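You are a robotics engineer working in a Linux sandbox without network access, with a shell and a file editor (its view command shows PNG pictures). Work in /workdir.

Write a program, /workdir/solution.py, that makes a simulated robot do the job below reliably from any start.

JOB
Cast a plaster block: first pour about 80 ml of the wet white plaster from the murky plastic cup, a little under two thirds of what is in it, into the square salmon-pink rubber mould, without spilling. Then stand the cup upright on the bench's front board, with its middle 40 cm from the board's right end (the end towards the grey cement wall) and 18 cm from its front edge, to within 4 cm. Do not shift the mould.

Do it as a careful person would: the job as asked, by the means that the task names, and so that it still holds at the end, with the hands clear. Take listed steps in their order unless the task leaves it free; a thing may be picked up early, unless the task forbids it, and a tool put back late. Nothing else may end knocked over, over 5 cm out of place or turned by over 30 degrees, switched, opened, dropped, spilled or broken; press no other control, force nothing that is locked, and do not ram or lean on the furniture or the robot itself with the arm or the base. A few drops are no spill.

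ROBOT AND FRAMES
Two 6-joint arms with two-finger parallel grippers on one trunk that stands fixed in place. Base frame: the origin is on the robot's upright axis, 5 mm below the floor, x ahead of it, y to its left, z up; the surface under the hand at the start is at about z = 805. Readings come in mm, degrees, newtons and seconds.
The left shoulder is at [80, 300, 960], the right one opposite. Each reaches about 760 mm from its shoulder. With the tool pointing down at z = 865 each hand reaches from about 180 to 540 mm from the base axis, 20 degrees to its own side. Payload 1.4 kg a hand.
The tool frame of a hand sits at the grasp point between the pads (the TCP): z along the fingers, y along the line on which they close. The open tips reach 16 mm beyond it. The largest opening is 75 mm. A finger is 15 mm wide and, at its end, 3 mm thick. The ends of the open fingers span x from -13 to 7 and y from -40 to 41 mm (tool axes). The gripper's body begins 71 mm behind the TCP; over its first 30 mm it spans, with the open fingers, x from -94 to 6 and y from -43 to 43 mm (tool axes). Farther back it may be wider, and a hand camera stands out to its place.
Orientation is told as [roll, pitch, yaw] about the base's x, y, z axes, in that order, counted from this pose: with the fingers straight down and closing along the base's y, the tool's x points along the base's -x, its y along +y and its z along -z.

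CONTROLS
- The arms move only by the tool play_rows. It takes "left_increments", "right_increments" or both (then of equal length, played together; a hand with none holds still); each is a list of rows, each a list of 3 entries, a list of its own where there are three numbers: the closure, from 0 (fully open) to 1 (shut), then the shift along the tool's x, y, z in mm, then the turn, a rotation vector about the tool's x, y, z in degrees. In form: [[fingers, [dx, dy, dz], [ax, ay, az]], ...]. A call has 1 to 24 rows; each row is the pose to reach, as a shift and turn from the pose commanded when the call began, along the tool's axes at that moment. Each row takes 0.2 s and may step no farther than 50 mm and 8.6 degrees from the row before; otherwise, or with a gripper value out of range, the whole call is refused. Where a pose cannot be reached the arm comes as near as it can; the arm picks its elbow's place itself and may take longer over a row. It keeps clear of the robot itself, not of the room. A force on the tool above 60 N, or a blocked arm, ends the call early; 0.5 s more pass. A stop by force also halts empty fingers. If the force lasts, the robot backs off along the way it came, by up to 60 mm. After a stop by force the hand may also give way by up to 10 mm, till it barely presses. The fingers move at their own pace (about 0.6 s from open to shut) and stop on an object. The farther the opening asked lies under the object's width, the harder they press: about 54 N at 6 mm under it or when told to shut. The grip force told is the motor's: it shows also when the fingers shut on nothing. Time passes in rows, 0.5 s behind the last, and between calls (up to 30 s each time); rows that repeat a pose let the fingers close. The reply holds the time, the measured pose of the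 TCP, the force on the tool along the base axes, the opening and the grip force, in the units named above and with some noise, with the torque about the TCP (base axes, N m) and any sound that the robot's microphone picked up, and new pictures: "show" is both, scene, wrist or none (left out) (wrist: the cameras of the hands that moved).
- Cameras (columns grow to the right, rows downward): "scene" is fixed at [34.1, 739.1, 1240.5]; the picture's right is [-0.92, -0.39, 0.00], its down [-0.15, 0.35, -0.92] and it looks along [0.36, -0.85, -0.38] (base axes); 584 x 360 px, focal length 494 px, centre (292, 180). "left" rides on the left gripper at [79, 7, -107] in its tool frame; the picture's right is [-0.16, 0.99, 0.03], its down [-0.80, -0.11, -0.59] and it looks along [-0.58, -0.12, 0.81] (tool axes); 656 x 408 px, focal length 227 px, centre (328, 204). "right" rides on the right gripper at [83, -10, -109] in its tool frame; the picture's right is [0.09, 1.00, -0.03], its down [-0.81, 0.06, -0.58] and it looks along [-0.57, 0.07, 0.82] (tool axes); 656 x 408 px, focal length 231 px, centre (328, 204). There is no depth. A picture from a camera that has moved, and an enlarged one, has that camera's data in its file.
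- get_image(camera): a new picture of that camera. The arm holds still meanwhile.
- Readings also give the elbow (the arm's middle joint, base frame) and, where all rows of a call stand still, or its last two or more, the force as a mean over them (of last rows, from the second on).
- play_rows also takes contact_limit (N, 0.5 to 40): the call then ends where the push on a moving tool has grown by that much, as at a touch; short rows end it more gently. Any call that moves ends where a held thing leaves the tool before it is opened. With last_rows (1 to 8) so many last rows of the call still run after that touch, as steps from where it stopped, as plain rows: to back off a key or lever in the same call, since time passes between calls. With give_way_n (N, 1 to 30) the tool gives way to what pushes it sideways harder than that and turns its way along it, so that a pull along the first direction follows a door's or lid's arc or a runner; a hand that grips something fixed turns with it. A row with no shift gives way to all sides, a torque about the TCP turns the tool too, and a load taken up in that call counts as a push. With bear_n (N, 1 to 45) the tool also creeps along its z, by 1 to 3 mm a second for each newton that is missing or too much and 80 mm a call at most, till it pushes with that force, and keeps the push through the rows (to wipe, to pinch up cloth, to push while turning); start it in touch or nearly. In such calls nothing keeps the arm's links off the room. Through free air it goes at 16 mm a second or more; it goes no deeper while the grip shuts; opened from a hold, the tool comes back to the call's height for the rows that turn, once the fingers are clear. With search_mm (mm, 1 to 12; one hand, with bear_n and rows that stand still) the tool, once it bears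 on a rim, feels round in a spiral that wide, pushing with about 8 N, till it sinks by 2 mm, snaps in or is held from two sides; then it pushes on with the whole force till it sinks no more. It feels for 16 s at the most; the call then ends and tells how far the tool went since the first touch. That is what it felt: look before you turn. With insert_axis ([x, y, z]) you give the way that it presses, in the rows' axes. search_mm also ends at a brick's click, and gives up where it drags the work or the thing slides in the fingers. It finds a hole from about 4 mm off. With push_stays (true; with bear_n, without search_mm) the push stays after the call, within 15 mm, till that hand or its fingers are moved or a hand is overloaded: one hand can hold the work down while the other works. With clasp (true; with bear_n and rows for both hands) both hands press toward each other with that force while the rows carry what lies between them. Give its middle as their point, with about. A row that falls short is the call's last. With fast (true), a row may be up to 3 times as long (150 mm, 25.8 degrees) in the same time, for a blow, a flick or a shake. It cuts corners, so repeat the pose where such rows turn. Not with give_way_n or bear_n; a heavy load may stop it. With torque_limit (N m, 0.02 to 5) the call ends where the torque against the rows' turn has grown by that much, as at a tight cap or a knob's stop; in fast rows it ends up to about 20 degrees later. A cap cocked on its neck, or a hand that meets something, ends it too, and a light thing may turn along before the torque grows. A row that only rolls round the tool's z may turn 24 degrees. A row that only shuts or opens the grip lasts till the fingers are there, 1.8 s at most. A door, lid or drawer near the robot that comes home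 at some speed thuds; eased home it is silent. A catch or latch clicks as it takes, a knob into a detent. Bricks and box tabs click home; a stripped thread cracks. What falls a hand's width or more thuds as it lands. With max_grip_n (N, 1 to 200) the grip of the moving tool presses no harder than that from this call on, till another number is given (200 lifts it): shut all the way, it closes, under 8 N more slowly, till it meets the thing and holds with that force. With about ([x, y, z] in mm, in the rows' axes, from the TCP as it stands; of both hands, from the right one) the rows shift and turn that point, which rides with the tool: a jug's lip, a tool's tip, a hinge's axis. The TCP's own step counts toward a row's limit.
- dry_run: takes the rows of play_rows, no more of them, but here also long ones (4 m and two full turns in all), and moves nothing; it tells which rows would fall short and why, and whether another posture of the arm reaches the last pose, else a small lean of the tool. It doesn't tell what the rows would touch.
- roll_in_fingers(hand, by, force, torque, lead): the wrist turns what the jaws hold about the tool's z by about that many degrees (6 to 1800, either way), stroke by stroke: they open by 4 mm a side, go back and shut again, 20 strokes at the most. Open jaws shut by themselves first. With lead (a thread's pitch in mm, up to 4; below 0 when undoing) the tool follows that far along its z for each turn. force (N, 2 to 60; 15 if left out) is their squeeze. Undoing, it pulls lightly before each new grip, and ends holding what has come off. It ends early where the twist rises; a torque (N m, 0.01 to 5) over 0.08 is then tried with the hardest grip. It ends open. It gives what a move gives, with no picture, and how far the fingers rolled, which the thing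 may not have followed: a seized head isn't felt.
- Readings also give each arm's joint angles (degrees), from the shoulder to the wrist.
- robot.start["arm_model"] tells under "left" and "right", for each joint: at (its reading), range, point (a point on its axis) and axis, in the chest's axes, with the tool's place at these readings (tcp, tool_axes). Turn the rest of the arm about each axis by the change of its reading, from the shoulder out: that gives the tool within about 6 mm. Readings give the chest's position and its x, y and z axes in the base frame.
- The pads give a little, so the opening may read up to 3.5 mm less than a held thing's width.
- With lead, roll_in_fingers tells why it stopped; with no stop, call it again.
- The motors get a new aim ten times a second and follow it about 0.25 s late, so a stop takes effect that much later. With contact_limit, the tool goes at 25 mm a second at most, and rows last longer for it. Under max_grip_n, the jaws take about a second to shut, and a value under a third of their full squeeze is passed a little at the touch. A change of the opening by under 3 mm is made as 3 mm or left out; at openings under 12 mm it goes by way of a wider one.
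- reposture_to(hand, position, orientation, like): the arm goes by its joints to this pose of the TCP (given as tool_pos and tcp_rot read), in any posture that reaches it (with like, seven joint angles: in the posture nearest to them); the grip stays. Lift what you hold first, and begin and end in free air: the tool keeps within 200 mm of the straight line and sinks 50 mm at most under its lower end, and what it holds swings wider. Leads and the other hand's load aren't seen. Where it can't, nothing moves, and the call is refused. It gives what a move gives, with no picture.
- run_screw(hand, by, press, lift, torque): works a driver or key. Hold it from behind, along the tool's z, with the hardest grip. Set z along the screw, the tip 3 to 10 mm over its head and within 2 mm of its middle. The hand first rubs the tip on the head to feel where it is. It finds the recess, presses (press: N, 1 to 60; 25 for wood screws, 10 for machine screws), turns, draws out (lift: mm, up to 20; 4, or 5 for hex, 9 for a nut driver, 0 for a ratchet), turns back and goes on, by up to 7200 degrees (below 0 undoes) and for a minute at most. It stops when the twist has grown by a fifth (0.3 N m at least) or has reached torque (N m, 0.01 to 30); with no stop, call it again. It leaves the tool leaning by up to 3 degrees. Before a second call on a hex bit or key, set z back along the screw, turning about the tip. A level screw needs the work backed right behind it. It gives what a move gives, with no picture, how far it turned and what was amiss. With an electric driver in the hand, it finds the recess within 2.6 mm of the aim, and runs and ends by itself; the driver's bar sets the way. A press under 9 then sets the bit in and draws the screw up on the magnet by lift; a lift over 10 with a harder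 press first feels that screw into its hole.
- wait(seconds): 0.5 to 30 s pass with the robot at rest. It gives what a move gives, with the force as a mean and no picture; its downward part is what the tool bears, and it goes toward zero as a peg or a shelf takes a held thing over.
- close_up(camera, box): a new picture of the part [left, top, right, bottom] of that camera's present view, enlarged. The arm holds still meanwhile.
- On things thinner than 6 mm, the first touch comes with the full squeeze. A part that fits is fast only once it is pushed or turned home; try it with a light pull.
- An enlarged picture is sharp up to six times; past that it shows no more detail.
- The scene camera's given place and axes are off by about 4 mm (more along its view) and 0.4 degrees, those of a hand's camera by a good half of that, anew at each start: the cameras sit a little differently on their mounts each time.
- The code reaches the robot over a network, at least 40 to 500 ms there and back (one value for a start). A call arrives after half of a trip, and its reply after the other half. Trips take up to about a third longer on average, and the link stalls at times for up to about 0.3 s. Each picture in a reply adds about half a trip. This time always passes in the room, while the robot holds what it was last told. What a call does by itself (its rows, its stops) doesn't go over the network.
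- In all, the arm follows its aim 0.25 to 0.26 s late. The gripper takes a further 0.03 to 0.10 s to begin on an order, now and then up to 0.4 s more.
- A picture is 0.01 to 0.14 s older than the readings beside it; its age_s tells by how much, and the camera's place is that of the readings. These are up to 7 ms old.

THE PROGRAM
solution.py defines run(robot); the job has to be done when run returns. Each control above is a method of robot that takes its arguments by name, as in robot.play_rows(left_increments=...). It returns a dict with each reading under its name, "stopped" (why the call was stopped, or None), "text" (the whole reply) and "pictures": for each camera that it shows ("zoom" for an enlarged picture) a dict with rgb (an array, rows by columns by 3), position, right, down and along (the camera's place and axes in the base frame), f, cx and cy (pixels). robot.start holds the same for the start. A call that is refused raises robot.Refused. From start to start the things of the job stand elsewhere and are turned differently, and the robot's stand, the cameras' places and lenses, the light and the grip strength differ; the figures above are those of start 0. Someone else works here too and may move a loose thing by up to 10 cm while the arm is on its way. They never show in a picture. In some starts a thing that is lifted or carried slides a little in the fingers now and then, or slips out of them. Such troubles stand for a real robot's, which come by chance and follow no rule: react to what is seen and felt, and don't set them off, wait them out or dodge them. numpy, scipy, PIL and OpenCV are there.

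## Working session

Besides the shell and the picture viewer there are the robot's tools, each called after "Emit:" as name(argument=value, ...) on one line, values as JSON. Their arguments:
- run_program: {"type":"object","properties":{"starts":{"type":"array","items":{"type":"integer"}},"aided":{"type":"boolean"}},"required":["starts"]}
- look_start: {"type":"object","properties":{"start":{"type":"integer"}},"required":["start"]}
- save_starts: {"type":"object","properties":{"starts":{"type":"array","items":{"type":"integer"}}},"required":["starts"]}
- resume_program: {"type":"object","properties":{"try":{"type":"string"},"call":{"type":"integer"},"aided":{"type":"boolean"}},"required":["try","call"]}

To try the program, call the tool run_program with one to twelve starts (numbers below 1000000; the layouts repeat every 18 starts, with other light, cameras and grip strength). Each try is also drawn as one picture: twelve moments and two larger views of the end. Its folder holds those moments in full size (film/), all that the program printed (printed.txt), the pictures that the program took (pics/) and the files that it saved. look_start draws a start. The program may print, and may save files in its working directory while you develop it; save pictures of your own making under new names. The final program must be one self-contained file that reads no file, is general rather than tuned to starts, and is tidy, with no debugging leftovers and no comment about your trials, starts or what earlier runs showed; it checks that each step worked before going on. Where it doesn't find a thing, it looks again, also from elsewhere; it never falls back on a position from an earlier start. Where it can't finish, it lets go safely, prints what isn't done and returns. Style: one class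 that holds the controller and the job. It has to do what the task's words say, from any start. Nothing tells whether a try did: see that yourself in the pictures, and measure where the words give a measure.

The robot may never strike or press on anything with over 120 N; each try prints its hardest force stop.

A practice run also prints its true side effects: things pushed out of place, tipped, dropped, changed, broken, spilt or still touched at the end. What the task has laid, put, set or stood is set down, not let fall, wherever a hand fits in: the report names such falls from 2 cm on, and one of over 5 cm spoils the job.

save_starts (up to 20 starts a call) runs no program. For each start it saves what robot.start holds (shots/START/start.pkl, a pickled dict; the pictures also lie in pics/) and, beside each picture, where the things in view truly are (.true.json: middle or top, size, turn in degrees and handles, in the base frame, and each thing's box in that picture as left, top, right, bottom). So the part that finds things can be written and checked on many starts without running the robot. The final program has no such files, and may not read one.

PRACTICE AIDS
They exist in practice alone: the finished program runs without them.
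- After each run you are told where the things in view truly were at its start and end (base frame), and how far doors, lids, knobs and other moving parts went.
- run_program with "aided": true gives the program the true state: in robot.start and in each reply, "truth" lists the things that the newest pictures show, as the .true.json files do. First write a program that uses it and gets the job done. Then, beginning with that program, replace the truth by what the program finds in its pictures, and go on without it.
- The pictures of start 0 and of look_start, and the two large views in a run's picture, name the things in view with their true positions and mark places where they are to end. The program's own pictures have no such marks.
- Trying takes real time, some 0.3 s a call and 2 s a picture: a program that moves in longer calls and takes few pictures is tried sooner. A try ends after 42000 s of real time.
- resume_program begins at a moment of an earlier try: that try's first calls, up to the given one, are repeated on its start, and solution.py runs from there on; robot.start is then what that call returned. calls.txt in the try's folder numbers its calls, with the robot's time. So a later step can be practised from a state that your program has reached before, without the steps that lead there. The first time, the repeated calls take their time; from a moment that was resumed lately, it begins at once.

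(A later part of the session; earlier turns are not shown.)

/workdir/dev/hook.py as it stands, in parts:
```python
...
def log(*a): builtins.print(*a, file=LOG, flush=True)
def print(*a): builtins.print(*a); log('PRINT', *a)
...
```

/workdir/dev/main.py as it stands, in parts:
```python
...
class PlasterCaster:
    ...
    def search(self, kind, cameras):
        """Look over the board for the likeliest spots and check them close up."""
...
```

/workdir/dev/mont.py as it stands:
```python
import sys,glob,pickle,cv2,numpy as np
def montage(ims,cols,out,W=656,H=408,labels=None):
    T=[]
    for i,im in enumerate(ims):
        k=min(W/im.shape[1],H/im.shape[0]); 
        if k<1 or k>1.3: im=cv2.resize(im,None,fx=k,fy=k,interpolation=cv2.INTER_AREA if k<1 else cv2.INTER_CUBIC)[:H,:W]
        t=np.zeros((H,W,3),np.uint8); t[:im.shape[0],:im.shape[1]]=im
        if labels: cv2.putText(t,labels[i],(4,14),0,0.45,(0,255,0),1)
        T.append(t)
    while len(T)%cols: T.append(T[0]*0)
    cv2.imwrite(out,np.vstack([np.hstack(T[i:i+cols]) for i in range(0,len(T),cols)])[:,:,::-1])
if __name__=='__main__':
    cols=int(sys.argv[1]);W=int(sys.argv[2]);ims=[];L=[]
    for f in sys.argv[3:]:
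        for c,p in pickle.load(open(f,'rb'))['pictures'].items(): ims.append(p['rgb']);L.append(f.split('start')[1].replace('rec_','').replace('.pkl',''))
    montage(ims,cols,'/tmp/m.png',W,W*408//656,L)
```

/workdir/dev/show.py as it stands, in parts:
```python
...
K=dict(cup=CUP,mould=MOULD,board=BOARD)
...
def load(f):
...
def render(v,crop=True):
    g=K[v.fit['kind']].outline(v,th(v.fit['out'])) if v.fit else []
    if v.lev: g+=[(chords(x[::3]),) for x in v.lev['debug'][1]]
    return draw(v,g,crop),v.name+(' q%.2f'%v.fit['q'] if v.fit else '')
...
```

Emit:
run_program(starts=[19,20,21,22,23,24,25,26,27,28,29,30], aided=true)

```text
start 19: the program ran to its end; ended at 131 s after 133 calls; force stops 0; side effects: none; picture: runs/021_start19/film.png
truly, at the start (base frame, mm): murky plastic cup middle [445.0, -17.0, 837.0], turned 49.0 degrees; square block mould middle [424.0, 237.0, 809.0], turned -46.0 degrees; right of the front board top [476.0, -211.0, 795.0], turned -89.0 degrees
truly, at the end (base frame, mm): murky plastic cup middle [520.0, -81.0, 837.0], turned 45.0 degrees; square block mould middle [424.0, 237.0, 809.0], turned -46.0 degrees; right of the front board top [476.0, -211.0, 795.0], turned -89.0 degrees
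Poured 80 ml; the cup stands at its place.

start 20: the program ran to its end; ended at 124 s after 120 calls; force stops 0; side effects: none; picture: runs/021_start20/film.png
truly, at the start (base frame, mm): murky plastic cup middle [422.0, -48.0, 840.0], turned -61.0 degrees; square block mould middle [492.0, 201.0, 811.0], turned -101.0 degrees; right of the front board top [413.0, -250.0, 797.0], turned -96.0 degrees; front cornice mould middle [681.0, 379.0, 813.0], turned -96.0 degrees
truly, at the end (base frame, mm): murky plastic cup middle [472.0, -128.0, 840.0], turned -49.0 degrees; square block mould middle [492.0, 201.0, 811.0], turned -101.0 degrees; right of the front board top [413.0, -250.0, 797.0], turned -96.0 degrees; front cornice mould middle [681.0, 379.0, 813.0], turned -96.0 degrees
Poured 77 ml; the cup stands at its place.

start 21: the program ran to its end; ended at 174 s after 142 calls; force stops 0; side effects: none; picture: runs/021_start21/film.png
truly, at the start (base frame, mm): murky plastic cup middle [362.0, 24.0, 840.0], turned 12.0 degrees; square block mould middle [493.0, 315.0, 812.0], turned -96.0 degrees; right of the front board top [413.0, -226.0, 798.0], turned -93.0 degrees; front cornice mould middle [648.0, 417.0, 814.0], turned -93.0 degrees; back cornice mould middle [807.0, 409.0, 814.0], turned -93.0 degrees
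truly, at the end (base frame, mm): murky plastic cup middle [460.0, -100.0, 840.0], turned 26.0 degrees; square block mould middle [493.0, 315.0, 812.0], turned -96.0 degrees; right of the front board top [413.0, -226.0, 798.0], turned -93.0 degrees; front cornice mould middle [648.0, 417.0, 814.0], turned -93.0 degrees
Poured 79 ml; the cup stands at its place.

start 22: the program ran to its end; ended at 114 s after 123 calls; force stops 0; side effects: none; picture: runs/021_start22/film.png
truly, at the start (base frame, mm): murky plastic cup middle [424.0, -27.0, 852.0], turned 77.0 degrees; square block mould middle [478.0, 215.0, 823.0], turned -16.0 degrees; right of the front board top [409.0, -291.0, 809.0], turned -96.0 degrees; front cornice mould middle [678.0, 338.0, 825.0], turned -96.0 degrees; back cornice mould middle [837.0, 321.0, 825.0], turned -96.0 degrees
truly, at the end (base frame, mm): murky plastic cup middle [468.0, -166.0, 852.0], turned 80.0 degrees; square block mould middle [478.0, 215.0, 823.0], turned -16.0 degrees; right of the front board top [409.0, -291.0, 809.0], turned -96.0 degrees; front cornice mould middle [678.0, 338.0, 825.0], turned -96.0 degrees
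Poured 77 ml; the cup stands at its place.

start 23: the program ran to its end; ended at 111 s after 112 calls; force stops 0; side effects: none; picture: runs/021_start23/film.png
truly, at the start (base frame, mm): murky plastic cup middle [473.0, 54.0, 844.0], turned 117.0 degrees; square block mould middle [389.0, 205.0, 816.0], turned 3.0 degrees; right of the front board top [467.0, -182.0, 802.0], turned -87.0 degrees; front cornice mould middle [636.0, 480.0, 818.0], turned -87.0 degrees; back cornice mould middle [796.0, 488.0, 818.0], turned -87.0 degrees
truly, at the end (base frame, mm): murky plastic cup middle [507.0, -58.0, 844.0], turned 99.0 degrees; square block mould middle [389.0, 205.0, 816.0], turned 3.0 degrees; right of the front board top [467.0, -182.0, 802.0], turned -87.0 degrees
Poured 78 ml; the cup stands at its place.

start 24: the program ran to its end; ended at 104 s after 118 calls; force stops 0; side effects: none; picture: runs/021_start24/film.png
truly, at the start (base frame, mm): murky plastic cup middle [473.0, 148.0, 851.0], turned -170.0 degrees; square block mould middle [323.0, 284.0, 822.0], turned 78.0 degrees; right of the front board top [437.0, -166.0, 808.0], turned -84.0 degrees; front cornice mould middle [566.0, 506.0, 824.0], turned -84.0 degrees; back cornice mould middle [725.0, 523.0, 824.0], turned -84.0 degrees
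truly, at the end (base frame, mm): murky plastic cup middle [462.0, -40.0, 851.0], turned 168.0 degrees; square block mould middle [323.0, 284.0, 822.0], turned 78.0 degrees; right of the front board top [437.0, -166.0, 808.0], turned -84.0 degrees; front cornice mould middle [566.0, 506.0, 824.0], turned -84.0 degrees
Poured 77 ml; the cup stands at its place.

start 25: the program ran to its end; ended at 306 s after 355 calls; force stops 0; side effects: none; picture: runs/021_start25/film.png
truly, at the start (base frame, mm): murky plastic cup middle [415.0, -101.0, 838.0], turned -157.0 degrees; square block mould middle [464.0, 239.0, 809.0], turned -175.0 degrees; right of the front board top [462.0, -279.0, 795.0], turned -90.0 degrees; front cornice mould middle [662.0, 376.0, 811.0], turned -90.0 degrees; back cornice mould middle [822.0, 376.0, 811.0], turned -90.0 degrees
truly, at the end (base frame, mm): murky plastic cup middle [507.0, -158.0, 838.0], turned -177.0 degrees; square block mould middle [464.0, 239.0, 809.0], turned -175.0 degrees; right of the front board top [462.0, -279.0, 795.0], turned -90.0 degrees; front cornice mould middle [662.0, 376.0, 811.0], turned -90.0 degrees
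Starting afresh: the cup has slid in the fingers.
Starting afresh: the cup has slid in the fingers.
Starting afresh: the cup is not in the fingers.
Starting afresh: the cup is not to be seen at its place.
Poured 82 ml; the cup stands at its place.

start 26: the program ran to its end; ended at 156 s after 139 calls; force stops 0; side effects: none; picture: runs/021_start26/film.png
truly, at the start (base frame, mm): murky plastic cup middle [505.0, -52.0, 836.0], turned -128.0 degrees; square block mould middle [534.0, 204.0, 808.0], turned -106.0 degrees; right of the front board top [471.0, -277.0, 794.0], turned -94.0 degrees
truly, at the end (base frame, mm): murky plastic cup middle [516.0, -138.0, 836.0], turned -139.0 degrees; square block mould middle [534.0, 204.0, 808.0], turned -106.0 degrees; right of the front board top [471.0, -277.0, 794.0], turned -94.0 degrees
Poured 81 ml; the cup stands at its place.

start 27: the program ran to its end; ended at 116 s after 125 calls; force stops 0; side effects: none; picture: runs/021_start27/film.png
truly, at the start (base frame, mm): murky plastic cup middle [464.0, 72.0, 840.0], turned 66.0 degrees; square block mould middle [456.0, 324.0, 811.0], turned 10.0 degrees; right of the front board top [461.0, -196.0, 797.0], turned -88.0 degrees; front cornice mould middle [635.0, 465.0, 813.0], turned -88.0 degrees; back cornice mould middle [795.0, 472.0, 813.0], turned -88.0 degrees
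truly, at the end (base frame, mm): murky plastic cup middle [497.0, -65.0, 840.0], turned 56.0 degrees; square block mould middle [456.0, 324.0, 811.0], turned 10.0 degrees; right of the front board top [461.0, -196.0, 797.0], turned -88.0 degrees; front cornice mould middle [635.0, 465.0, 813.0], turned -88.0 degrees
Poured 79 ml; the cup stands at its place.

start 28: the program ran to its end; ended at 117 s after 126 calls; force stops 0; side effects: none; picture: runs/021_start28/film.png
truly, at the start (base frame, mm): murky plastic cup middle [404.0, 30.0, 850.0], turned 58.0 degrees; square block mould middle [346.0, 181.0, 822.0], turned -125.0 degrees; right of the front board top [403.0, -223.0, 808.0], turned -89.0 degrees; front cornice mould middle [592.0, 435.0, 824.0], turned -89.0 degrees; back cornice mould middle [752.0, 438.0, 824.0], turned -89.0 degrees
truly, at the end (base frame, mm): murky plastic cup middle [449.0, -94.0, 850.0], turned 71.0 degrees; square block mould middle [346.0, 181.0, 822.0], turned -125.0 degrees; right of the front board top [403.0, -223.0, 808.0], turned -89.0 degrees; front cornice mould middle [592.0, 435.0, 824.0], turned -89.0 degrees
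Poured 81 ml; the cup stands at its place.

start 29: the program ran to its end; ended at 141 s after 129 calls; force stops 0; side effects: none; picture: runs/021_start29/film.png
truly, at the start (base frame, mm): murky plastic cup middle [420.0, 118.0, 837.0], turned -7.0 degrees; square block mould middle [419.0, 274.0, 808.0], turned 67.0 degrees; right of the front board top [445.0, -224.0, 794.0], turned -85.0 degrees
truly, at the end (base frame, mm): murky plastic cup middle [477.0, -100.0, 837.0], turned -29.0 degrees; square block mould middle [419.0, 274.0, 808.0], turned 67.0 degrees; right of the front board top [445.0, -224.0, 794.0], turned -85.0 degrees; front cornice mould middle [594.0, 444.0, 810.0], turned -85.0 degrees
Poured 80 ml; the cup stands at its place.

start 30: the program ran to its end; ended at 104 s after 114 calls; force stops 0; side effects: none; picture: runs/021_start30/film.png
truly, at the start (base frame, mm): murky plastic cup middle [424.0, 15.0, 834.0], turned 55.0 degrees; square block mould middle [362.0, 186.0, 805.0], turned -33.0 degrees; right of the front board top [389.0, -239.0, 792.0], turned -94.0 degrees
truly, at the end (base frame, mm): murky plastic cup middle [434.0, -109.0, 834.0], turned 49.0 degrees; square block mould middle [362.0, 186.0, 805.0], turned -33.0 degrees; right of the front board top [389.0, -239.0, 792.0], turned -94.0 degrees; front cornice mould middle [637.0, 399.0, 807.0], turned -94.0 degrees
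Poured 78 ml; the cup stands at its place.
```

```bash
cd /workdir/dev && python3 res.py 021; df -h /workdir | tail -1
```

```text
19 err +6 -1 t0 dm 0 q 1.87 1.08 1.34 1.71 1.89 NO  V 124 122 62 45 42 43 42 s 2.79 lag 3 3 3 z 10..14/0 lead 28
20 err +6 -4 t0 dm 0 q 1.91 0.99 1.07 1.39 1.55 NO  V 124 124 64 45 45 45 s 2.8 lag 4 4 z 9..14/0 lead 24
21 err +0 -2 t0 dm 0 q 2.06 0.89 1.09 1.82 1.83 NO  V 124 123 71 46 42 45 43 s 2.59 lag 6 6 6 z 7..13/-1 lead 24
22 err +6 -1 t0 dm 0 q 2.17 0.82 1.06 1.42 1.55 NO  V 124 123 60 45 46 45 s 2.77 lag 2 3 z 9..14/0 lead 27
23 err +7 -8 t0 dm 0 q 1.87 0.97 1.21 1.49 1.63 NO  V 124 129 72 44 40 43 s 2.33 lag 5 6 z 7..11/0 lead 29
24 err -1 -8 t0 dm 0 q 1.63 0.94 1.18 1.32 1.66 NO lc  V 124 123 64 45 46 45 s 2.7 lag 3 3 z 7..15/0 lead 26
25 err +5 -10 t0 dm 0 q 1.95 1.08 0.99 1.16 1.84 NO lc  V 124 123 124 123 124 122 123 123 52 42 42 43 43 42 s 2.43 lag 0 0 z -1..17/0 lead 34
26 err -4 +12 t0 dm 0 q 1.88 0.85 1.10 1.36 1.54 NO  V 124 129 64 47 41 41 43 s 2.55 lag 4 4 3 z 11..14/-1 lead 31
27 err +1 -1 t0 dm 0 q 1.83 0.95 1.14 1.87 2.07 NO  V 123 122 63 42 45 45 s 2.57 lag 4 4 z 9..13/-1 lead 27
28 err +8 -2 t0 dm 0 q 1.99 0.93 1.18 1.30 1.44 NO  V 124 121 74 46 40 43 43 s 2.3 lag 6 7 7 z 10..12/-1 lead 25
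29 err +4 -9 t0 dm 0 q 2.00 1.12 1.31 1.34 1.56 NO  V 124 125 73 47 42 45 44 s 2.53 lag 5 6 6 z 7..10/0 lead 26
30 err -4 +3 t0 dm 0 q 1.76 1.04 1.33 1.55 1.70 NO  V 124 128 71 44 47 46 s 2.34 lag 6 6 z 9..16/0 lead 27
/dev/vda        252G  8.6G   73G  11% /
```

Emit:
run_program(starts=[31,32,33,34,35,1000,5003,54321,200001,777777,999999,4242], aided=true)

```text
start 31: the program ran to its end; ended at 186 s after 173 calls; force stops 0; side effects: none; picture: runs/022_start31/film.png
truly, at the start (base frame, mm): murky plastic cup middle [398.0, -75.0, 838.0], turned -30.0 degrees; square block mould middle [447.0, 176.0, 809.0], turned 26.0 degrees; right of the front board top [467.0, -247.0, 795.0], turned -84.0 degrees; front cornice mould middle [604.0, 423.0, 811.0], turned -84.0 degrees
truly, at the end (base frame, mm): murky plastic cup middle [497.0, -106.0, 838.0], turned -17.0 degrees; square block mould middle [447.0, 176.0, 809.0], turned 26.0 degrees; right of the front board top [467.0, -247.0, 795.0], turned -84.0 degrees; front cornice mould middle [604.0, 423.0, 811.0], turned -84.0 degrees
Starting afresh: the cup has slid in the fingers.
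Poured 77 ml; the cup stands at its place.

start 32: the program ran to its end; ended at 125 s after 132 calls; force stops 0; side effects: none; picture: runs/022_start32/film.png
truly, at the start (base frame, mm): murky plastic cup middle [376.0, 57.0, 851.0], turned -84.0 degrees; square block mould middle [385.0, 262.0, 823.0], turned -131.0 degrees; right of the front board top [431.0, -193.0, 809.0], turned -84.0 degrees; front cornice mould middle [565.0, 478.0, 825.0], turned -84.0 degrees; back cornice mould middle [724.0, 494.0, 825.0], turned -84.0 degrees
truly, at the end (base frame, mm): murky plastic cup middle [455.0, -65.0, 851.0], turned -93.0 degrees; square block mould middle [385.0, 262.0, 823.0], turned -131.0 degrees; right of the front board top [431.0, -193.0, 809.0], turned -84.0 degrees; front cornice mould middle [565.0, 478.0, 825.0], turned -84.0 degrees
Poured 79 ml; the cup stands at its place.

start 33: the program ran to its end; ended at 110 s after 116 calls; force stops 0; side effects: none; picture: runs/022_start33/film.png
truly, at the start (base frame, mm): murky plastic cup middle [454.0, 6.0, 837.0], turned -54.0 degrees; square block mould middle [427.0, 227.0, 809.0], turned -72.0 degrees; right of the front board top [482.0, -196.0, 795.0], turned -83.0 degrees
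truly, at the end (base frame, mm): murky plastic cup middle [512.0, -65.0, 837.0], turned -57.0 degrees; square block mould middle [427.0, 227.0, 809.0], turned -72.0 degrees; right of the front board top [482.0, -196.0, 795.0], turned -83.0 degrees; front cornice mould middle [604.0, 477.0, 811.0], turned -83.0 degrees
Poured 80 ml; the cup stands at its place.

start 34: the program ran to its end; ended at 293 s after 414 calls; force stops 0; side effects: cup tipped; spilled 63 ml or g; something was spilt; picture: runs/022_start34/film.png
truly, at the start (base frame, mm): murky plastic cup middle [428.0, 2.0, 844.0], turned -101.0 degrees; square block mould middle [446.0, 214.0, 816.0], turned 151.0 degrees; right of the front board top [464.0, -195.0, 802.0], turned -85.0 degrees; front cornice mould middle [606.0, 474.0, 818.0], turned -85.0 degrees; back cornice mould middle [766.0, 488.0, 818.0], turned -85.0 degrees
truly, at the end (base frame, mm): murky plastic cup middle [456.0, 220.0, 847.0], turned -23.0 degrees; square block mould middle [447.0, 215.0, 816.0], turned 151.0 degrees; right of the front board top [464.0, -195.0, 802.0], turned -85.0 degrees; front cornice mould middle [606.0, 474.0, 818.0], turned -85.0 degrees
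Starting afresh: the cup is not in the fingers.
Starting afresh: the cup is not where it was.
Starting afresh: the cup is not where it was.
Starting afresh: the cup is not where it was.
Starting afresh: the cup is not where it was.
Starting afresh: the cup is not where it was.
Starting afresh: the cup is not where it was.
Starting afresh: the cup is not where it was.
Starting afresh: the cup is not where it was.
Starting afresh: the cup is not where it was.
Starting afresh: the cup is not where it was.
Starting afresh: the cup is not where it was.
Not done: the cup is not at its place, and 80 ml are still to pour.

start 35: the program ran to its end; ended at 117 s after 117 calls; force stops 0; side effects: none; picture: runs/022_start35/film.png
truly, at the start (base frame, mm): murky plastic cup middle [418.0, 82.0, 840.0], turned -162.0 degrees; square block mould middle [382.0, 252.0, 811.0], turned -84.0 degrees; right of the front board top [481.0, -197.0, 797.0], turned -85.0 degrees; front cornice mould middle [620.0, 473.0, 813.0], turned -85.0 degrees; back cornice mould middle [779.0, 488.0, 813.0], turned -85.0 degrees
truly, at the end (base frame, mm): murky plastic cup middle [504.0, -73.0, 840.0], turned -173.0 degrees; square block mould middle [382.0, 252.0, 811.0], turned -84.0 degrees; right of the front board top [481.0, -197.0, 797.0], turned -85.0 degrees; front cornice mould middle [620.0, 473.0, 813.0], turned -85.0 degrees
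Poured 77 ml; the cup stands at its place.

start 1000: the program ran to its end; ended at 136 s after 127 calls; force stops 0; side effects: none; picture: runs/022_start1000/film.png
truly, at the start (base frame, mm): murky plastic cup middle [404.0, 30.0, 850.0], turned 58.0 degrees; square block mould middle [346.0, 181.0, 822.0], turned -125.0 degrees; right of the front board top [403.0, -223.0, 808.0], turned -89.0 degrees; front cornice mould middle [592.0, 435.0, 824.0], turned -89.0 degrees; back cornice mould middle [752.0, 438.0, 824.0], turned -89.0 degrees
truly, at the end (base frame, mm): murky plastic cup middle [445.0, -95.0, 850.0], turned 56.0 degrees; square block mould middle [346.0, 181.0, 822.0], turned -125.0 degrees; right of the front board top [403.0, -223.0, 808.0], turned -89.0 degrees; front cornice mould middle [592.0, 435.0, 824.0], turned -89.0 degrees
Poured 80 ml; the cup stands at its place.

start 5003: the program ran to its end; ended at 170 s after 135 calls; force stops 0; side effects: none; picture: runs/022_start5003/film.png
truly, at the start (base frame, mm): murky plastic cup middle [418.0, 82.0, 840.0], turned -162.0 degrees; square block mould middle [382.0, 252.0, 811.0], turned -84.0 degrees; right of the front board top [481.0, -197.0, 797.0], turned -85.0 degrees; front cornice mould middle [620.0, 473.0, 813.0], turned -85.0 degrees; back cornice mould middle [779.0, 488.0, 813.0], turned -85.0 degrees
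truly, at the end (base frame, mm): murky plastic cup middle [508.0, -74.0, 840.0], turned -163.0 degrees; square block mould middle [382.0, 252.0, 811.0], turned -84.0 degrees; right of the front board top [481.0, -197.0, 797.0], turned -85.0 degrees; front cornice mould middle [620.0, 473.0, 813.0], turned -85.0 degrees
Poured 78 ml; the cup stands at its place.

start 54321: the program ran to its end; ended at 142 s after 115 calls; force stops 0; side effects: none; picture: runs/022_start54321/film.png
truly, at the start (base frame, mm): murky plastic cup middle [454.0, 6.0, 837.0], turned -54.0 degrees; square block mould middle [427.0, 227.0, 809.0], turned -72.0 degrees; right of the front board top [482.0, -196.0, 795.0], turned -83.0 degrees
truly, at the end (base frame, mm): murky plastic cup middle [512.0, -62.0, 837.0], turned -48.0 degrees; square block mould middle [427.0, 227.0, 809.0], turned -72.0 degrees; right of the front board top [482.0, -196.0, 795.0], turned -83.0 degrees; front cornice mould middle [604.0, 477.0, 811.0], turned -83.0 degrees
Poured 78 ml; the cup stands at its place.

start 200001: the program ran to its end; ended at 117 s after 130 calls; force stops 0; side effects: none; picture: runs/022_start200001/film.png
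truly, at the start (base frame, mm): murky plastic cup middle [362.0, 24.0, 840.0], turned 12.0 degrees; square block mould middle [493.0, 315.0, 812.0], turned -96.0 degrees; right of the front board top [413.0, -226.0, 798.0], turned -93.0 degrees; front cornice mould middle [648.0, 417.0, 814.0], turned -93.0 degrees; back cornice mould middle [807.0, 409.0, 814.0], turned -93.0 degrees
truly, at the end (base frame, mm): murky plastic cup middle [460.0, -113.0, 840.0], turned 4.0 degrees; square block mould middle [493.0, 315.0, 812.0], turned -96.0 degrees; right of the front board top [413.0, -226.0, 798.0], turned -93.0 degrees; front cornice mould middle [648.0, 417.0, 814.0], turned -93.0 degrees
Poured 78 ml; the cup stands at its place.

start 777777: the program ran to its end; ended at 130 s after 115 calls; force stops 0; side effects: none; picture: runs/022_start777777/film.png
truly, at the start (base frame, mm): murky plastic cup middle [454.0, 6.0, 837.0], turned -54.0 degrees; square block mould middle [427.0, 227.0, 809.0], turned -72.0 degrees; right of the front board top [482.0, -196.0, 795.0], turned -83.0 degrees
truly, at the end (base frame, mm): murky plastic cup middle [509.0, -61.0, 837.0], turned -51.0 degrees; square block mould middle [427.0, 227.0, 809.0], turned -72.0 degrees; right of the front board top [482.0, -196.0, 795.0], turned -83.0 degrees; front cornice mould middle [604.0, 477.0, 811.0], turned -83.0 degrees
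Poured 77 ml; the cup stands at its place.

start 999999: the program ran to its end; ended at 119 s after 133 calls; force stops 0; side effects: none; picture: runs/022_start999999/film.png
truly, at the start (base frame, mm): murky plastic cup middle [464.0, 72.0, 840.0], turned 66.0 degrees; square block mould middle [456.0, 324.0, 811.0], turned 10.0 degrees; right of the front board top [461.0, -196.0, 797.0], turned -88.0 degrees
truly, at the end (base frame, mm): murky plastic cup middle [494.0, -65.0, 840.0], turned 52.0 degrees; square block mould middle [456.0, 324.0, 811.0], turned 10.0 degrees; right of the front board top [461.0, -196.0, 797.0], turned -88.0 degrees; front cornice mould middle [635.0, 465.0, 813.0], turned -88.0 degrees
Poured 78 ml; the cup stands at its place.

start 4242: the program ran to its end; ended at 119 s after 125 calls; force stops 0; side effects: none; picture: runs/022_start4242/film.png
truly, at the start (base frame, mm): murky plastic cup middle [424.0, 15.0, 834.0], turned 55.0 degrees; square block mould middle [362.0, 186.0, 805.0], turned -33.0 degrees; right of the front board top [389.0, -239.0, 792.0], turned -94.0 degrees
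truly, at the end (base frame, mm): murky plastic cup middle [438.0, -112.0, 834.0], turned 35.0 degrees; square block mould middle [362.0, 186.0, 805.0], turned -33.0 degrees; right of the front board top [389.0, -239.0, 792.0], turned -94.0 degrees; front cornice mould middle [637.0, 399.0, 807.0], turned -94.0 degrees
Poured 81 ml; the cup stands at its place.
```

```bash
cd /workdir/dev && python3 res.py 022; grep -m1 -B22 'set_fingers' ../runs/020_start7/log.txt | sed -e 's/^mv [0-9]* //' -e 's/  */ /g' -e 's/\[ /[/g' -e 's/>settle//' -e 's/mould \[.*//' -e 's/lead.*F/F/'| cut -c1-150
```

```text
31 err +4 +7 t0 dm 0 q 1.70 1.02 1.27 1.91 1.89 NO  V 123 123 120 122 69 44 48 46 s 2.3 lag 6 7 z 9..12/0 lead 26
32 err -2 -6 t0 dm 0 q 1.89 1.03 1.24 1.56 1.86 NO  V 124 124 70 48 43 46 45 s 2.31 lag 4 5 5 z 7..14/0 lead 21
33 err +6 -3 t0 dm 0 q 1.83 1.06 1.12 1.66 1.86 NO  V 124 123 59 42 45 43 s 2.92 lag 2 2 z 10..13/0 lead 27
34 err -36 +282 t69 dm 1 q 1.59 0.97 0.98 1.91 1.18 NO sm lm rm lc lc sm lm rm  V 123 123 s 2.79 lag  z 9..12/0 lead 28
35 err -5 -9 t0 dm 0 q 1.82 0.90 1.16 1.63 1.68 NO  V 124 123 72 45 50 48 s 2.37 lag 6 6 z 7..13/0 lead 24
1000 err +4 -3 t0 dm 0 q 1.93 0.78 1.14 1.43 1.56 NO  V 124 125 72 45 42 41 41 s 2.26 lag 5 6 6 z 9..13/0 lead 26
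4242 err -0 -0 t0 dm 0 q 1.99 0.96 1.20 1.46 1.62 NO sc  V 123 124 72 45 40 42 s 2.38 lag 6 6 6 z 8..16/-1 lead 28
5003 err -1 -10 t0 dm 0 q 1.91 0.95 1.34 1.16 1.23 NO  V 121 121 70 44 41 47 42 s 2.39 lag 5 5 5 z 6..14/0 lead 24
54321 err +6 -0 t0 dm 0 q 1.64 0.93 1.43 1.43 1.61 NO  V 124 123 68 44 46 45 s 2.43 lag 5 6 z 10..13/0 lead 24
200001 err +0 -15 t0 dm 0 q 1.99 0.84 1.21 1.46 1.15 NO  V 123 121 64 43 45 43 s 3.02 lag 4 4 z 9..12/-1 lead 23
777777 err +3 +1 t0 dm 0 q 1.58 0.87 1.29 1.47 1.46 NO  V 122 122 69 44 50 46 s 2.45 lag 5 5 z 9..14/-1 lead 29
999999 err -2 -1 t0 dm 0 q 1.76 0.94 1.05 1.19 1.70 NO  V 123 123 66 43 46 45 s 2.53 lag 4 4 z 10..15/0 lead 26
t 25.7 l pick_up [352.6 -75.9 939.1] err [1.3 -1.7 5.7] [-0.4 0.5 -0.1] F [-1.7, 2.5, 2.1] gap 38.1 0.0 tilt 0.0
 view 12 left pick_up TRUE cup [415.0, -101.0, 838.0] t0 z795.0 
 FIT 12 left cup ok q1.53 [409.9 -130.7 817.9] d [-5.4 -29.3 20. ] turn [-5.9 -2.7 0.1] tilt 6.5
 LEVEL 12 122.96936624634219 score 3.06 level 58.7 tilt 0.0 range 10 175
t 29.6 l pick_up [379.6 -133.6 924.7] err [-0.7 3.2 -5.4] [1.1 -0. -0.6] F [-4.4, 6.8, 0.1] gap 38.1 0.1 tilt 0.0
t 30.7 l pick_up [379.1 -137.2 928.5] err [-1.2 -0.4 -1.6] [0.2 -0. -0. ] F [1.1, -0.1, -1.1] gap 38.1 0.0 tilt 0.0
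 view 13 left pick_up TRUE cup [415.0, -101.0, 838.0] t0 z795.0 
 FIT 13 left cup ok q1.76 [407.6 -130. 813.7] d [-2.3 0.7 -4.3] turn [-0. 0.1 0. ] tilt 6.4
 LEVEL 13 122.96936624634219 score 2.76 level 58.7 tilt 0.0 range 10 175
t 34.3 l pick_up [382.6 -142.9 897.6] err [2.8 -3.1 7.5] [-0.8 -0.4 0.1] F [2.1, -3.8, 1.3] gap 38.1 0.2 tilt 0.0
t 35.6 l pick_up [379.7 -141.7 892.3] err [-0.1 -1.9 2.2] [-0.5 -0.1 0.1] F [-0.3, -0.8, 1.6] gap 38.1 0.0 tilt 0.0
t 36.7 l pick_up [380.1 -139.9 889.5] err [0.3 -0.1 -0.6] [-0.2 0. 0.2] F [-0.4, 0.2, 1.6] gap 38.1 0.1 tilt 0.0
 view 14 left pick_up TRUE cup [415.0, -101.0, 838.0] t0 z795.0 
 FIT 14 left cup ok q1.41 [405.3 -125.9 812.9] d [-2.4 4. -0.7] turn [-0.1 -0.3 0. ] tilt 6.6
t 38.8 l pick_up [378.1 -138. 885.7] err [1. -2.3 -3.5] [-0.1 0.2 0.2] F [2.9, -5.3, 0.2] gap 38.1 0.6 tilt 0.0
t 39.8 l pick_up [376.5 -135.3 885.4] err [-0.6 0.4 -3.8] [0.2 -0.1 -0.1] F [2.3, -4.1, 0.3] gap 38.1 0.0 tilt 0.0
t 40.9 l pick_up [376.2 -134.4 886.3] err [-0.9 1.3 -2.9] [0.4 0. -0. ] F [2.4, -3.4, -1.5] gap 38.1 0.0 tilt 0.0
t 41.9 l pick_up [375.7 -133.6 886.2] err [-1.4 2.1 -3. ] [0.6 0.2 -0. ] F [-0.7, -0.3, -1.7] gap 38.1 0.0 tilt 0.0
t 42.9 l pick_up [375.9 -133.2 886. ] err [-1.2 2.5 -3.2] [0.8 0.4 -0. ] F [-0.4, 0.9, 0.4] gap 38.1 0.2 tilt 0.0
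t 44.0 l pick_up [376.2 -134.4 887.9] err [-0.9 1.3 -1.3] [0.5 0.2 -0.1] F [-2.5, 3.8, -1.7] gap 38.1 0.0 tilt 0.0
 view 15 left pick_up TRUE cup [411.0, -99.0, 838.0] t0 z795.0 
 FIT 15 left cup ok q1.48 [402.7 -123.7 814.1] d [-2.5 2.2 1.1] turn [-0.2 -0.1 -0. ] tilt 6.9
t 48.0 l pick_up>set_fingers [377.1 -136.2 891.2] err [0.9 -1.8 3.3] [-0.7 -0.1 0.2] F [1.2, -2.4, -0.2] gap 9.0 37.8 tilt 0.0
```

```bash
cd /workdir/dev && grep -m1 -A60 'pick_up>set_fingers' ../runs/022_start34/log.txt | grep -v '^right_\|^chest\|^left_[et]' | sed -e 's/  */ /g' -e 's/\[ /[/g' -e 's/>settle//' -e 's/mould \[.*//' -e 's/lead.*F/F/'| cut -c1-170
```

```text
mv 35 t 31.4 l pick_up>set_fingers [416.3 -20.1 868.8] err [1.6 1.2 0. ] [-0.1 -0.2 0.3] F [-0.6, 0.1, 2.0] gap 9.6 36.9 tilt 0.0
mv 36 t 32.4 l pick_up>hover [413.3 -19.6 869.6] err [-1.6 1.8 -12.6] [0.6 0.9 0. ] F [0.5, 0.8, -2.9] gap 9.6 36.8 tilt 0.0
mv 37 t 33.4 l pick_up>hover [408.7 -15.3 870.8] err [-6.2 6.1 -11.4] [1.8 2.2 0. ] F [4.0, -4.1, -5.2] gap 9.6 36.6 tilt 0.0
mv 38 t 34.3 l pick_up>hover [411.3 -19.7 879. ] err [-3.6 1.7 -3.2] [0.5 0.8 -0. ] F [1.4, -1.2, -4.3] gap 9.6 37.1 tilt 0.0
mv 39 t 35.1 l pick_up>hover [413.2 -21.1 881. ] err [-1.7 0.3 -1.2] [0.2 0.4 -0. ] F [0.1, 0.7, -4.6] gap 9.6 36.6 tilt 0.0
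 view 16 left pick_up>check_grip>watch_grip TRUE cup [424.0, 0.0, 856.0] t1 z812.0 
 FIT 16 left cup ok q2.01 [430.6 -0.5 806.5] d [-1.9 -3.2 1.5] turn [0.7 -0.7 -0. ] tilt 2.4
 GRIP tcp in cup [-3.3 -25.1 75. ] rot [-1. 0.1 0. ] gap 9.6 t 35.1 pick_up>check_grip>watch_grip tilt 0
 view 17 scene pour>go_over_mould>carry>check_mould TRUE cup [424.0, 0.0, 856.0] t1 z812.0 
 FIT 17 scene mould ok q1.07 [448. 214.3 795.5] d [0.2 -0. 0. ] turn [0.2 -0.2 -0.1] tilt 0.5
mv 44 t 36.9 l pour>go_over_mould>carry>hover [424. 8.8 887.6] err [2.8 -5.4 6.5] [-0.4 -1.1 -0.2] F [6.1, -4.7, -4.0] gap 9.6 36.3 tilt 0.0
mv 45 t 37.7 l pour>go_over_mould>carry>hover [422.3 14. 882.3] err [1.1 -0.2 1.2] [-0.3 -0.4 0.2] F [0.6, -1.8, -2.6] gap 9.6 37.0 tilt 0.0
 view 18 left pour>go_over_mould>carry>check_grip>watch_grip TRUE cup [431.0, 34.0, 857.0] t1 z814.0 
 FIT 18 left cup ok q2.06 [438.5 33.8 807.7] d [-0. -0.3 0.3] turn [-0.1 -0.1 0. ] tilt 1.0
 GRIP tcp in cup [-3.2 -24.9 74.8] rot [-1. 0.3 0. ] gap 9.6 t 37.7 pour>go_over_mould>carry>check_grip>watch_grip tilt 0
 view 19 scene pour>go_over_mould>carry>check_mould TRUE cup [431.0, 34.0, 857.0] t1 z814.0 
 FIT 19 scene mould ok q1.08 [447.9 214.3 795.5] d [0.1 0. 0. ] turn [0.1 -0.1 -0.1] tilt 0.5
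mv 50 t 40.1 l pour>go_over_mould>carry>hover [423.6 44.8 881.6] err [-1.3 -1.2 0.7] [-0.2 0.2 -0.3] F [3.2, -3.2, -3.0] gap 8.7 40.0 tilt 0.0
 view 20 left pour>go_over_mould>carry>check_grip>watch_grip TRUE cup [433.0, 65.0, 856.0] t2 z811.0 
 FIT 20 left cup ok q2.00 [441.7 64.6 805.8] d [4. -1. -1.1] turn [-0.9 -2. 0. ] tilt 0.7
 GRIP tcp in cup [-4.2 -25.8 76.1] rot [-1.3 2.5 0. ] gap 8.7 t 40.1 pour>go_over_mould>carry>check_grip>watch_grip tilt 0
mv 53 t 41.7 l pour>go_over_mould>hover [422.9 46.4 913. ] err [-1.4 1.4 -5.2] [0.4 0.2 -0.2] F [-3.4, 1.6, -5.1] gap 8.7 40.0 tilt 0.0
TEXT 54 stopped in row 9 (left hand): the held thing left the tool; the commanded pose is now the measured one clock: 44.6
left_contact_force: [0.6, -0.7, 0.1]
left_finger_gap: 0.0
left_grasp_force: 20.6
left_joint angles: [30.5, 7.0, 0.0, 117.6, 13.3, 117.2, 19.2]
left joints allow a turn about the tool's z of: [140.0, -100.0]
stopped in row 9 (left hand): the held thing left the tool; the commanded pose is now the measured one
mv 54 t 44.6 l pour>go_over_
PRINT Starting afresh: the cup is not in the fingers.
SLACK 45.4 [-0.1 -0.3 0. ] [-0.6, 0.1, 0.6] 
mv 56 t 47.3 l let_go>withdraw>set_fingers [445.4 145.8 934.9] err [0. -0.1 0. ] [0. 0. 0.] F [0.6, 0.2, 0.4] gap 38.0 0.1 tilt 0.0
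mv 57 t 49.9 l let_go>withdraw [418.9 142.9 996. ] err [-0.4 0.3 -7. ] [0.3 0.8 -0.4] F [0.7, 0.5, -2.3] gap 38.0 0.2 tilt 0.0
mv 58 t 52.0 l let_go>withdraw>go_to_lookout [348.5 189.6 1002.2] err [-1.5 -0.4 7.2] [0.3 -1. 0.4] F [-6.5, 1.1, -3.6] gap 75.1 0.1 tilt 0.0
mv 59 t 52.8 l sight_mould>find>go_to_lookout [351.5 190.1 998. ] err [1.5 0.1 3. ] [0. -0.5 0. ] F [-0.4, -0.6, 1.6] gap 75.1 0.1 tilt 0.0
 view 21 scene sight_mould>find>search TRUE cup [456.0, 220.0, 847.0] t69 z795.0 
 view 22 left sight_mould>find>search TRUE cup [456.0, 220.0, 847.0] t69 z795.0 
 view 23 right sight_mould>find>search TRUE cup [456.0, 220.0, 847.0] t69 z795.0 
 view 24 scene sight_mould>find>search TRUE cup [456.0, 220.0, 847.0] t69 z795.0 
 FIT 24 scene mould NO q0.37 [298.5 226.3 806.3] d [-6.5 -3.7 6.3] turn [-0.1 0.3 10.4] tilt 0.3
 view 25 left sight_mould>find>search TRUE cup [456.0, 220.0, 847.0] t69 z795.0 
 FIT 25 left mould NO q0.42 [342.1 242.6 791.3] d [-2.9 -7.4 -8.7] turn [-0.2 -0.8 -7.3] tilt 0.9
 view 26 right sight_mould>find>search TRUE cup [456.0, 220.0, 847.0] t69 z795.0 
 FIT 26 right mould NO q0.30 [345.3 252.5 797. ] d [5.3 7.5 -3. ] turn [1.9 2.8 -3.1] tilt 3.4
 view 27 scene sight_mould>find>search TRUE cup [456.0, 220.0, 847.0] t69 z795.0 
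 FIT 27 scene mould ok q1.01 [449.1 215.7 796. ] d [-10.9 5.7 -4. ] turn [-0. -0.4 1.3] tilt 0.4
```

View /workdir/runs/022_start34/film.png

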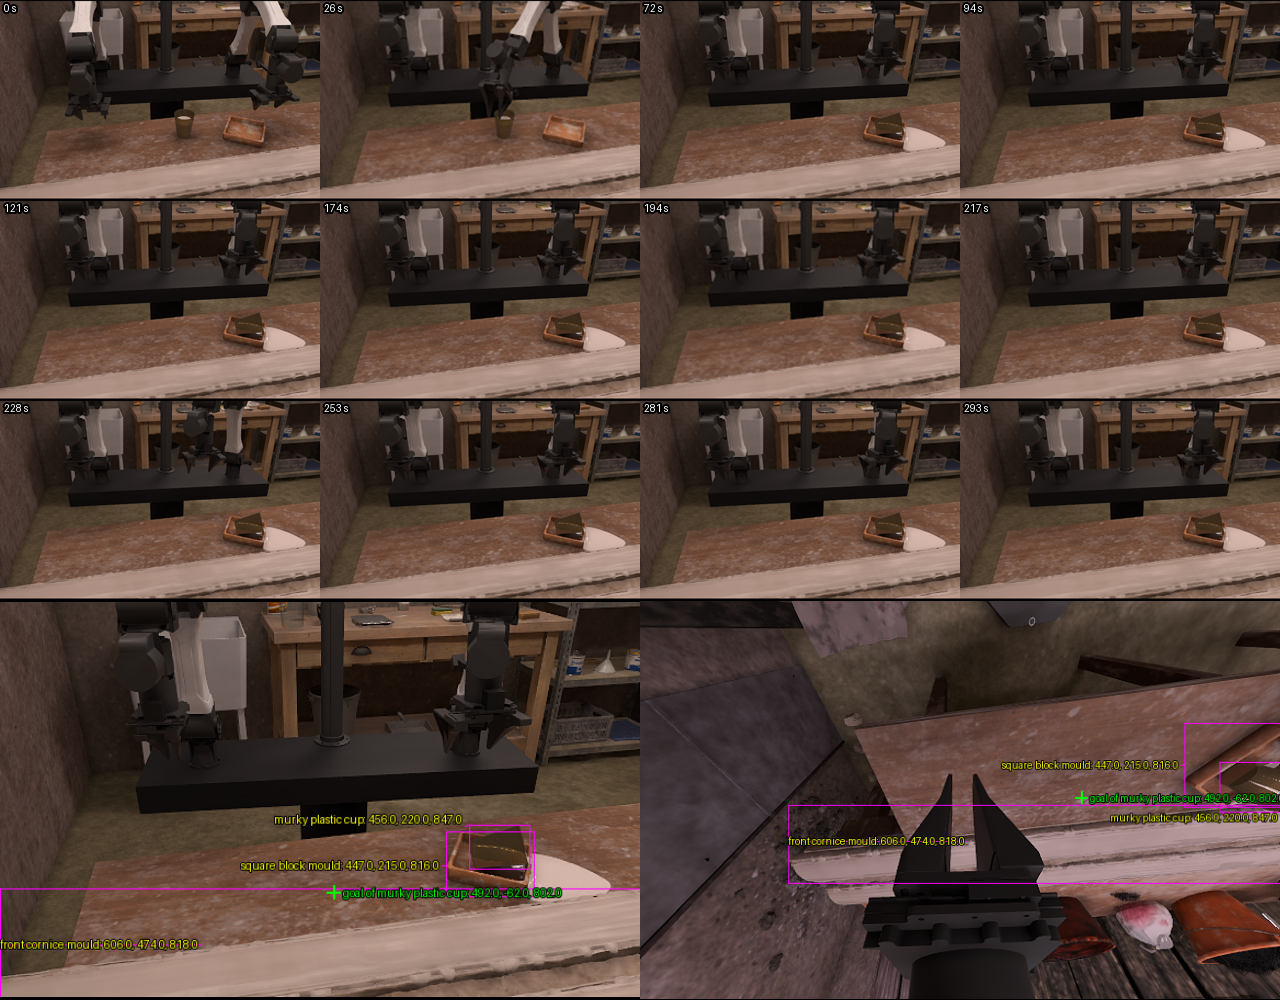

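```bash
cd /workdir/dev && cat > low.py <<'E'
import sys,glob,re
from show import *
rows=[]
for pat in sys.argv[1].split(','):
  for r in sorted(glob.glob(f'/workdir/runs/{pat}_*')):
    L=open(r+'/log.txt').read().split('END')[0].split('\n')
    for i,l in enumerate(L):
        m=re.match(r'  FIT (\d+) (\w+) (cup|mould) (ok|NO) q(\S+)',l)
        if m and not re.search(r' t[6-9]\d z',L[i-1]) or m and 'watch' in L[i-1]:
            rows.append((float(m[5])/K[m[3]].quality,r,int(m[1]),m[2],m[3],m[4],L[i-1].split()[3][-40:],l.split(' d ')[1]))
rows=[x for x in sorted(rows) if x[0]>float(sys.argv[2])][:18]
for x in rows: print('%.2f'%x[0],x[1][14:],*x[2:])
ims,Lb=zip(*[render(load(f'{x[1]}/v_{x[2]:03d}.pkl'),False) for x in rows])
montage(list(ims),6,'/tmp/m.png',320,210,Lb)
E
python3 low.py 020,021,022 0.65
```

```text
0.97 021_start24 20 left cup NO pour>check_grip>watch_grip [ 5.4  0.6 -0.4] turn [-1.5 -1.4 -0. ] tilt 29.8
0.99 021_start25 22 left cup NO o_over_mould>carry>check_grip>watch_grip [-0.5  2.2  5.4] turn [-1.1 -1.3 -0. ] tilt 9.0
1.05 022_start200001 38 right cup ok put_in_place [  4.6 -10.7  -3.4] turn [-0.   0.7 -0. ] tilt 1.3
1.05 021_start25 43 left cup ok o_over_mould>carry>check_grip>watch_grip [-4.5  4.  -4.2] turn [0.7 3.  0. ] tilt 4.4
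1.05 022_start5003 16 left cup ok pick_up>check_grip>watch_grip [-2.3  2.8 -0.4] turn [-0.4 -0.2  0. ] tilt 2.3
1.06 021_start25 105 left cup ok pick_up>check_grip>watch_grip [-0.4 -2.7  0.3] turn [0.3 0.2 0. ] tilt 5.2
1.08 022_start999999 33 left cup ok put_in_place>carry>check_grip>watch_grip [ 2.8 -1.6 -0.5] turn [-1.1  1.9 -0. ] tilt 3.6
1.09 022_start5003 26 left cup ok pour>watch_grip [ 2.5 -0.4 -2.8] turn [ 0.2 -0.8 -0. ] tilt 70.5
1.11 022_start1000 17 scene mould ok pour>go_over_mould>carry>check_mould [-1.4  1.  -0.4] turn [-0.   0.1  0.4] tilt 0.3
1.12 022_start5003 40 right cup ok put_in_place [ 1.9 -3.2 -1.1] turn [0.2 0.6 0. ] tilt 2.6
1.13 022_start1000 5 scene mould ok sight_mould>find>search [-11.1 -12.4  -0.4] turn [ 0.2  0.1 15. ] tilt 0.2
1.17 021_start22 21 scene mould ok pour>check_mould [-0.6 -0.3 -0.4] turn [ 0.   0.3 -0.1] tilt 1.0
1.18 021_start28 14 left cup ok pick_up [-0.2 -0.   1. ] turn [ 0.1 -0.8  0. ] tilt 1.2
1.20 020_start7 46 left cup ok pick_up [-2.7  3.9 -0.2] turn [-0.2 -0.1 -0. ] tilt 6.4
1.20 021_start24 14 left cup ok pick_up [0.6 0.8 0.7] turn [0.1 0.5 0. ] tilt 4.0
1.20 022_start200001 23 scene mould ok pour>check_mould [-0.9  3.7 -1.3] turn [-0.8 -0.4  1.3] tilt 2.1
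1.20 022_start5003 14 left cup ok pick_up [-3.3  0.5  0.6] turn [0.1 0.4 0. ] tilt 1.2
1.21 021_start26 31 scene mould ok pour>check_mould [-0.5 -0.8 -0.6] turn [-0.  -0.1  0.2] tilt 0.3
```

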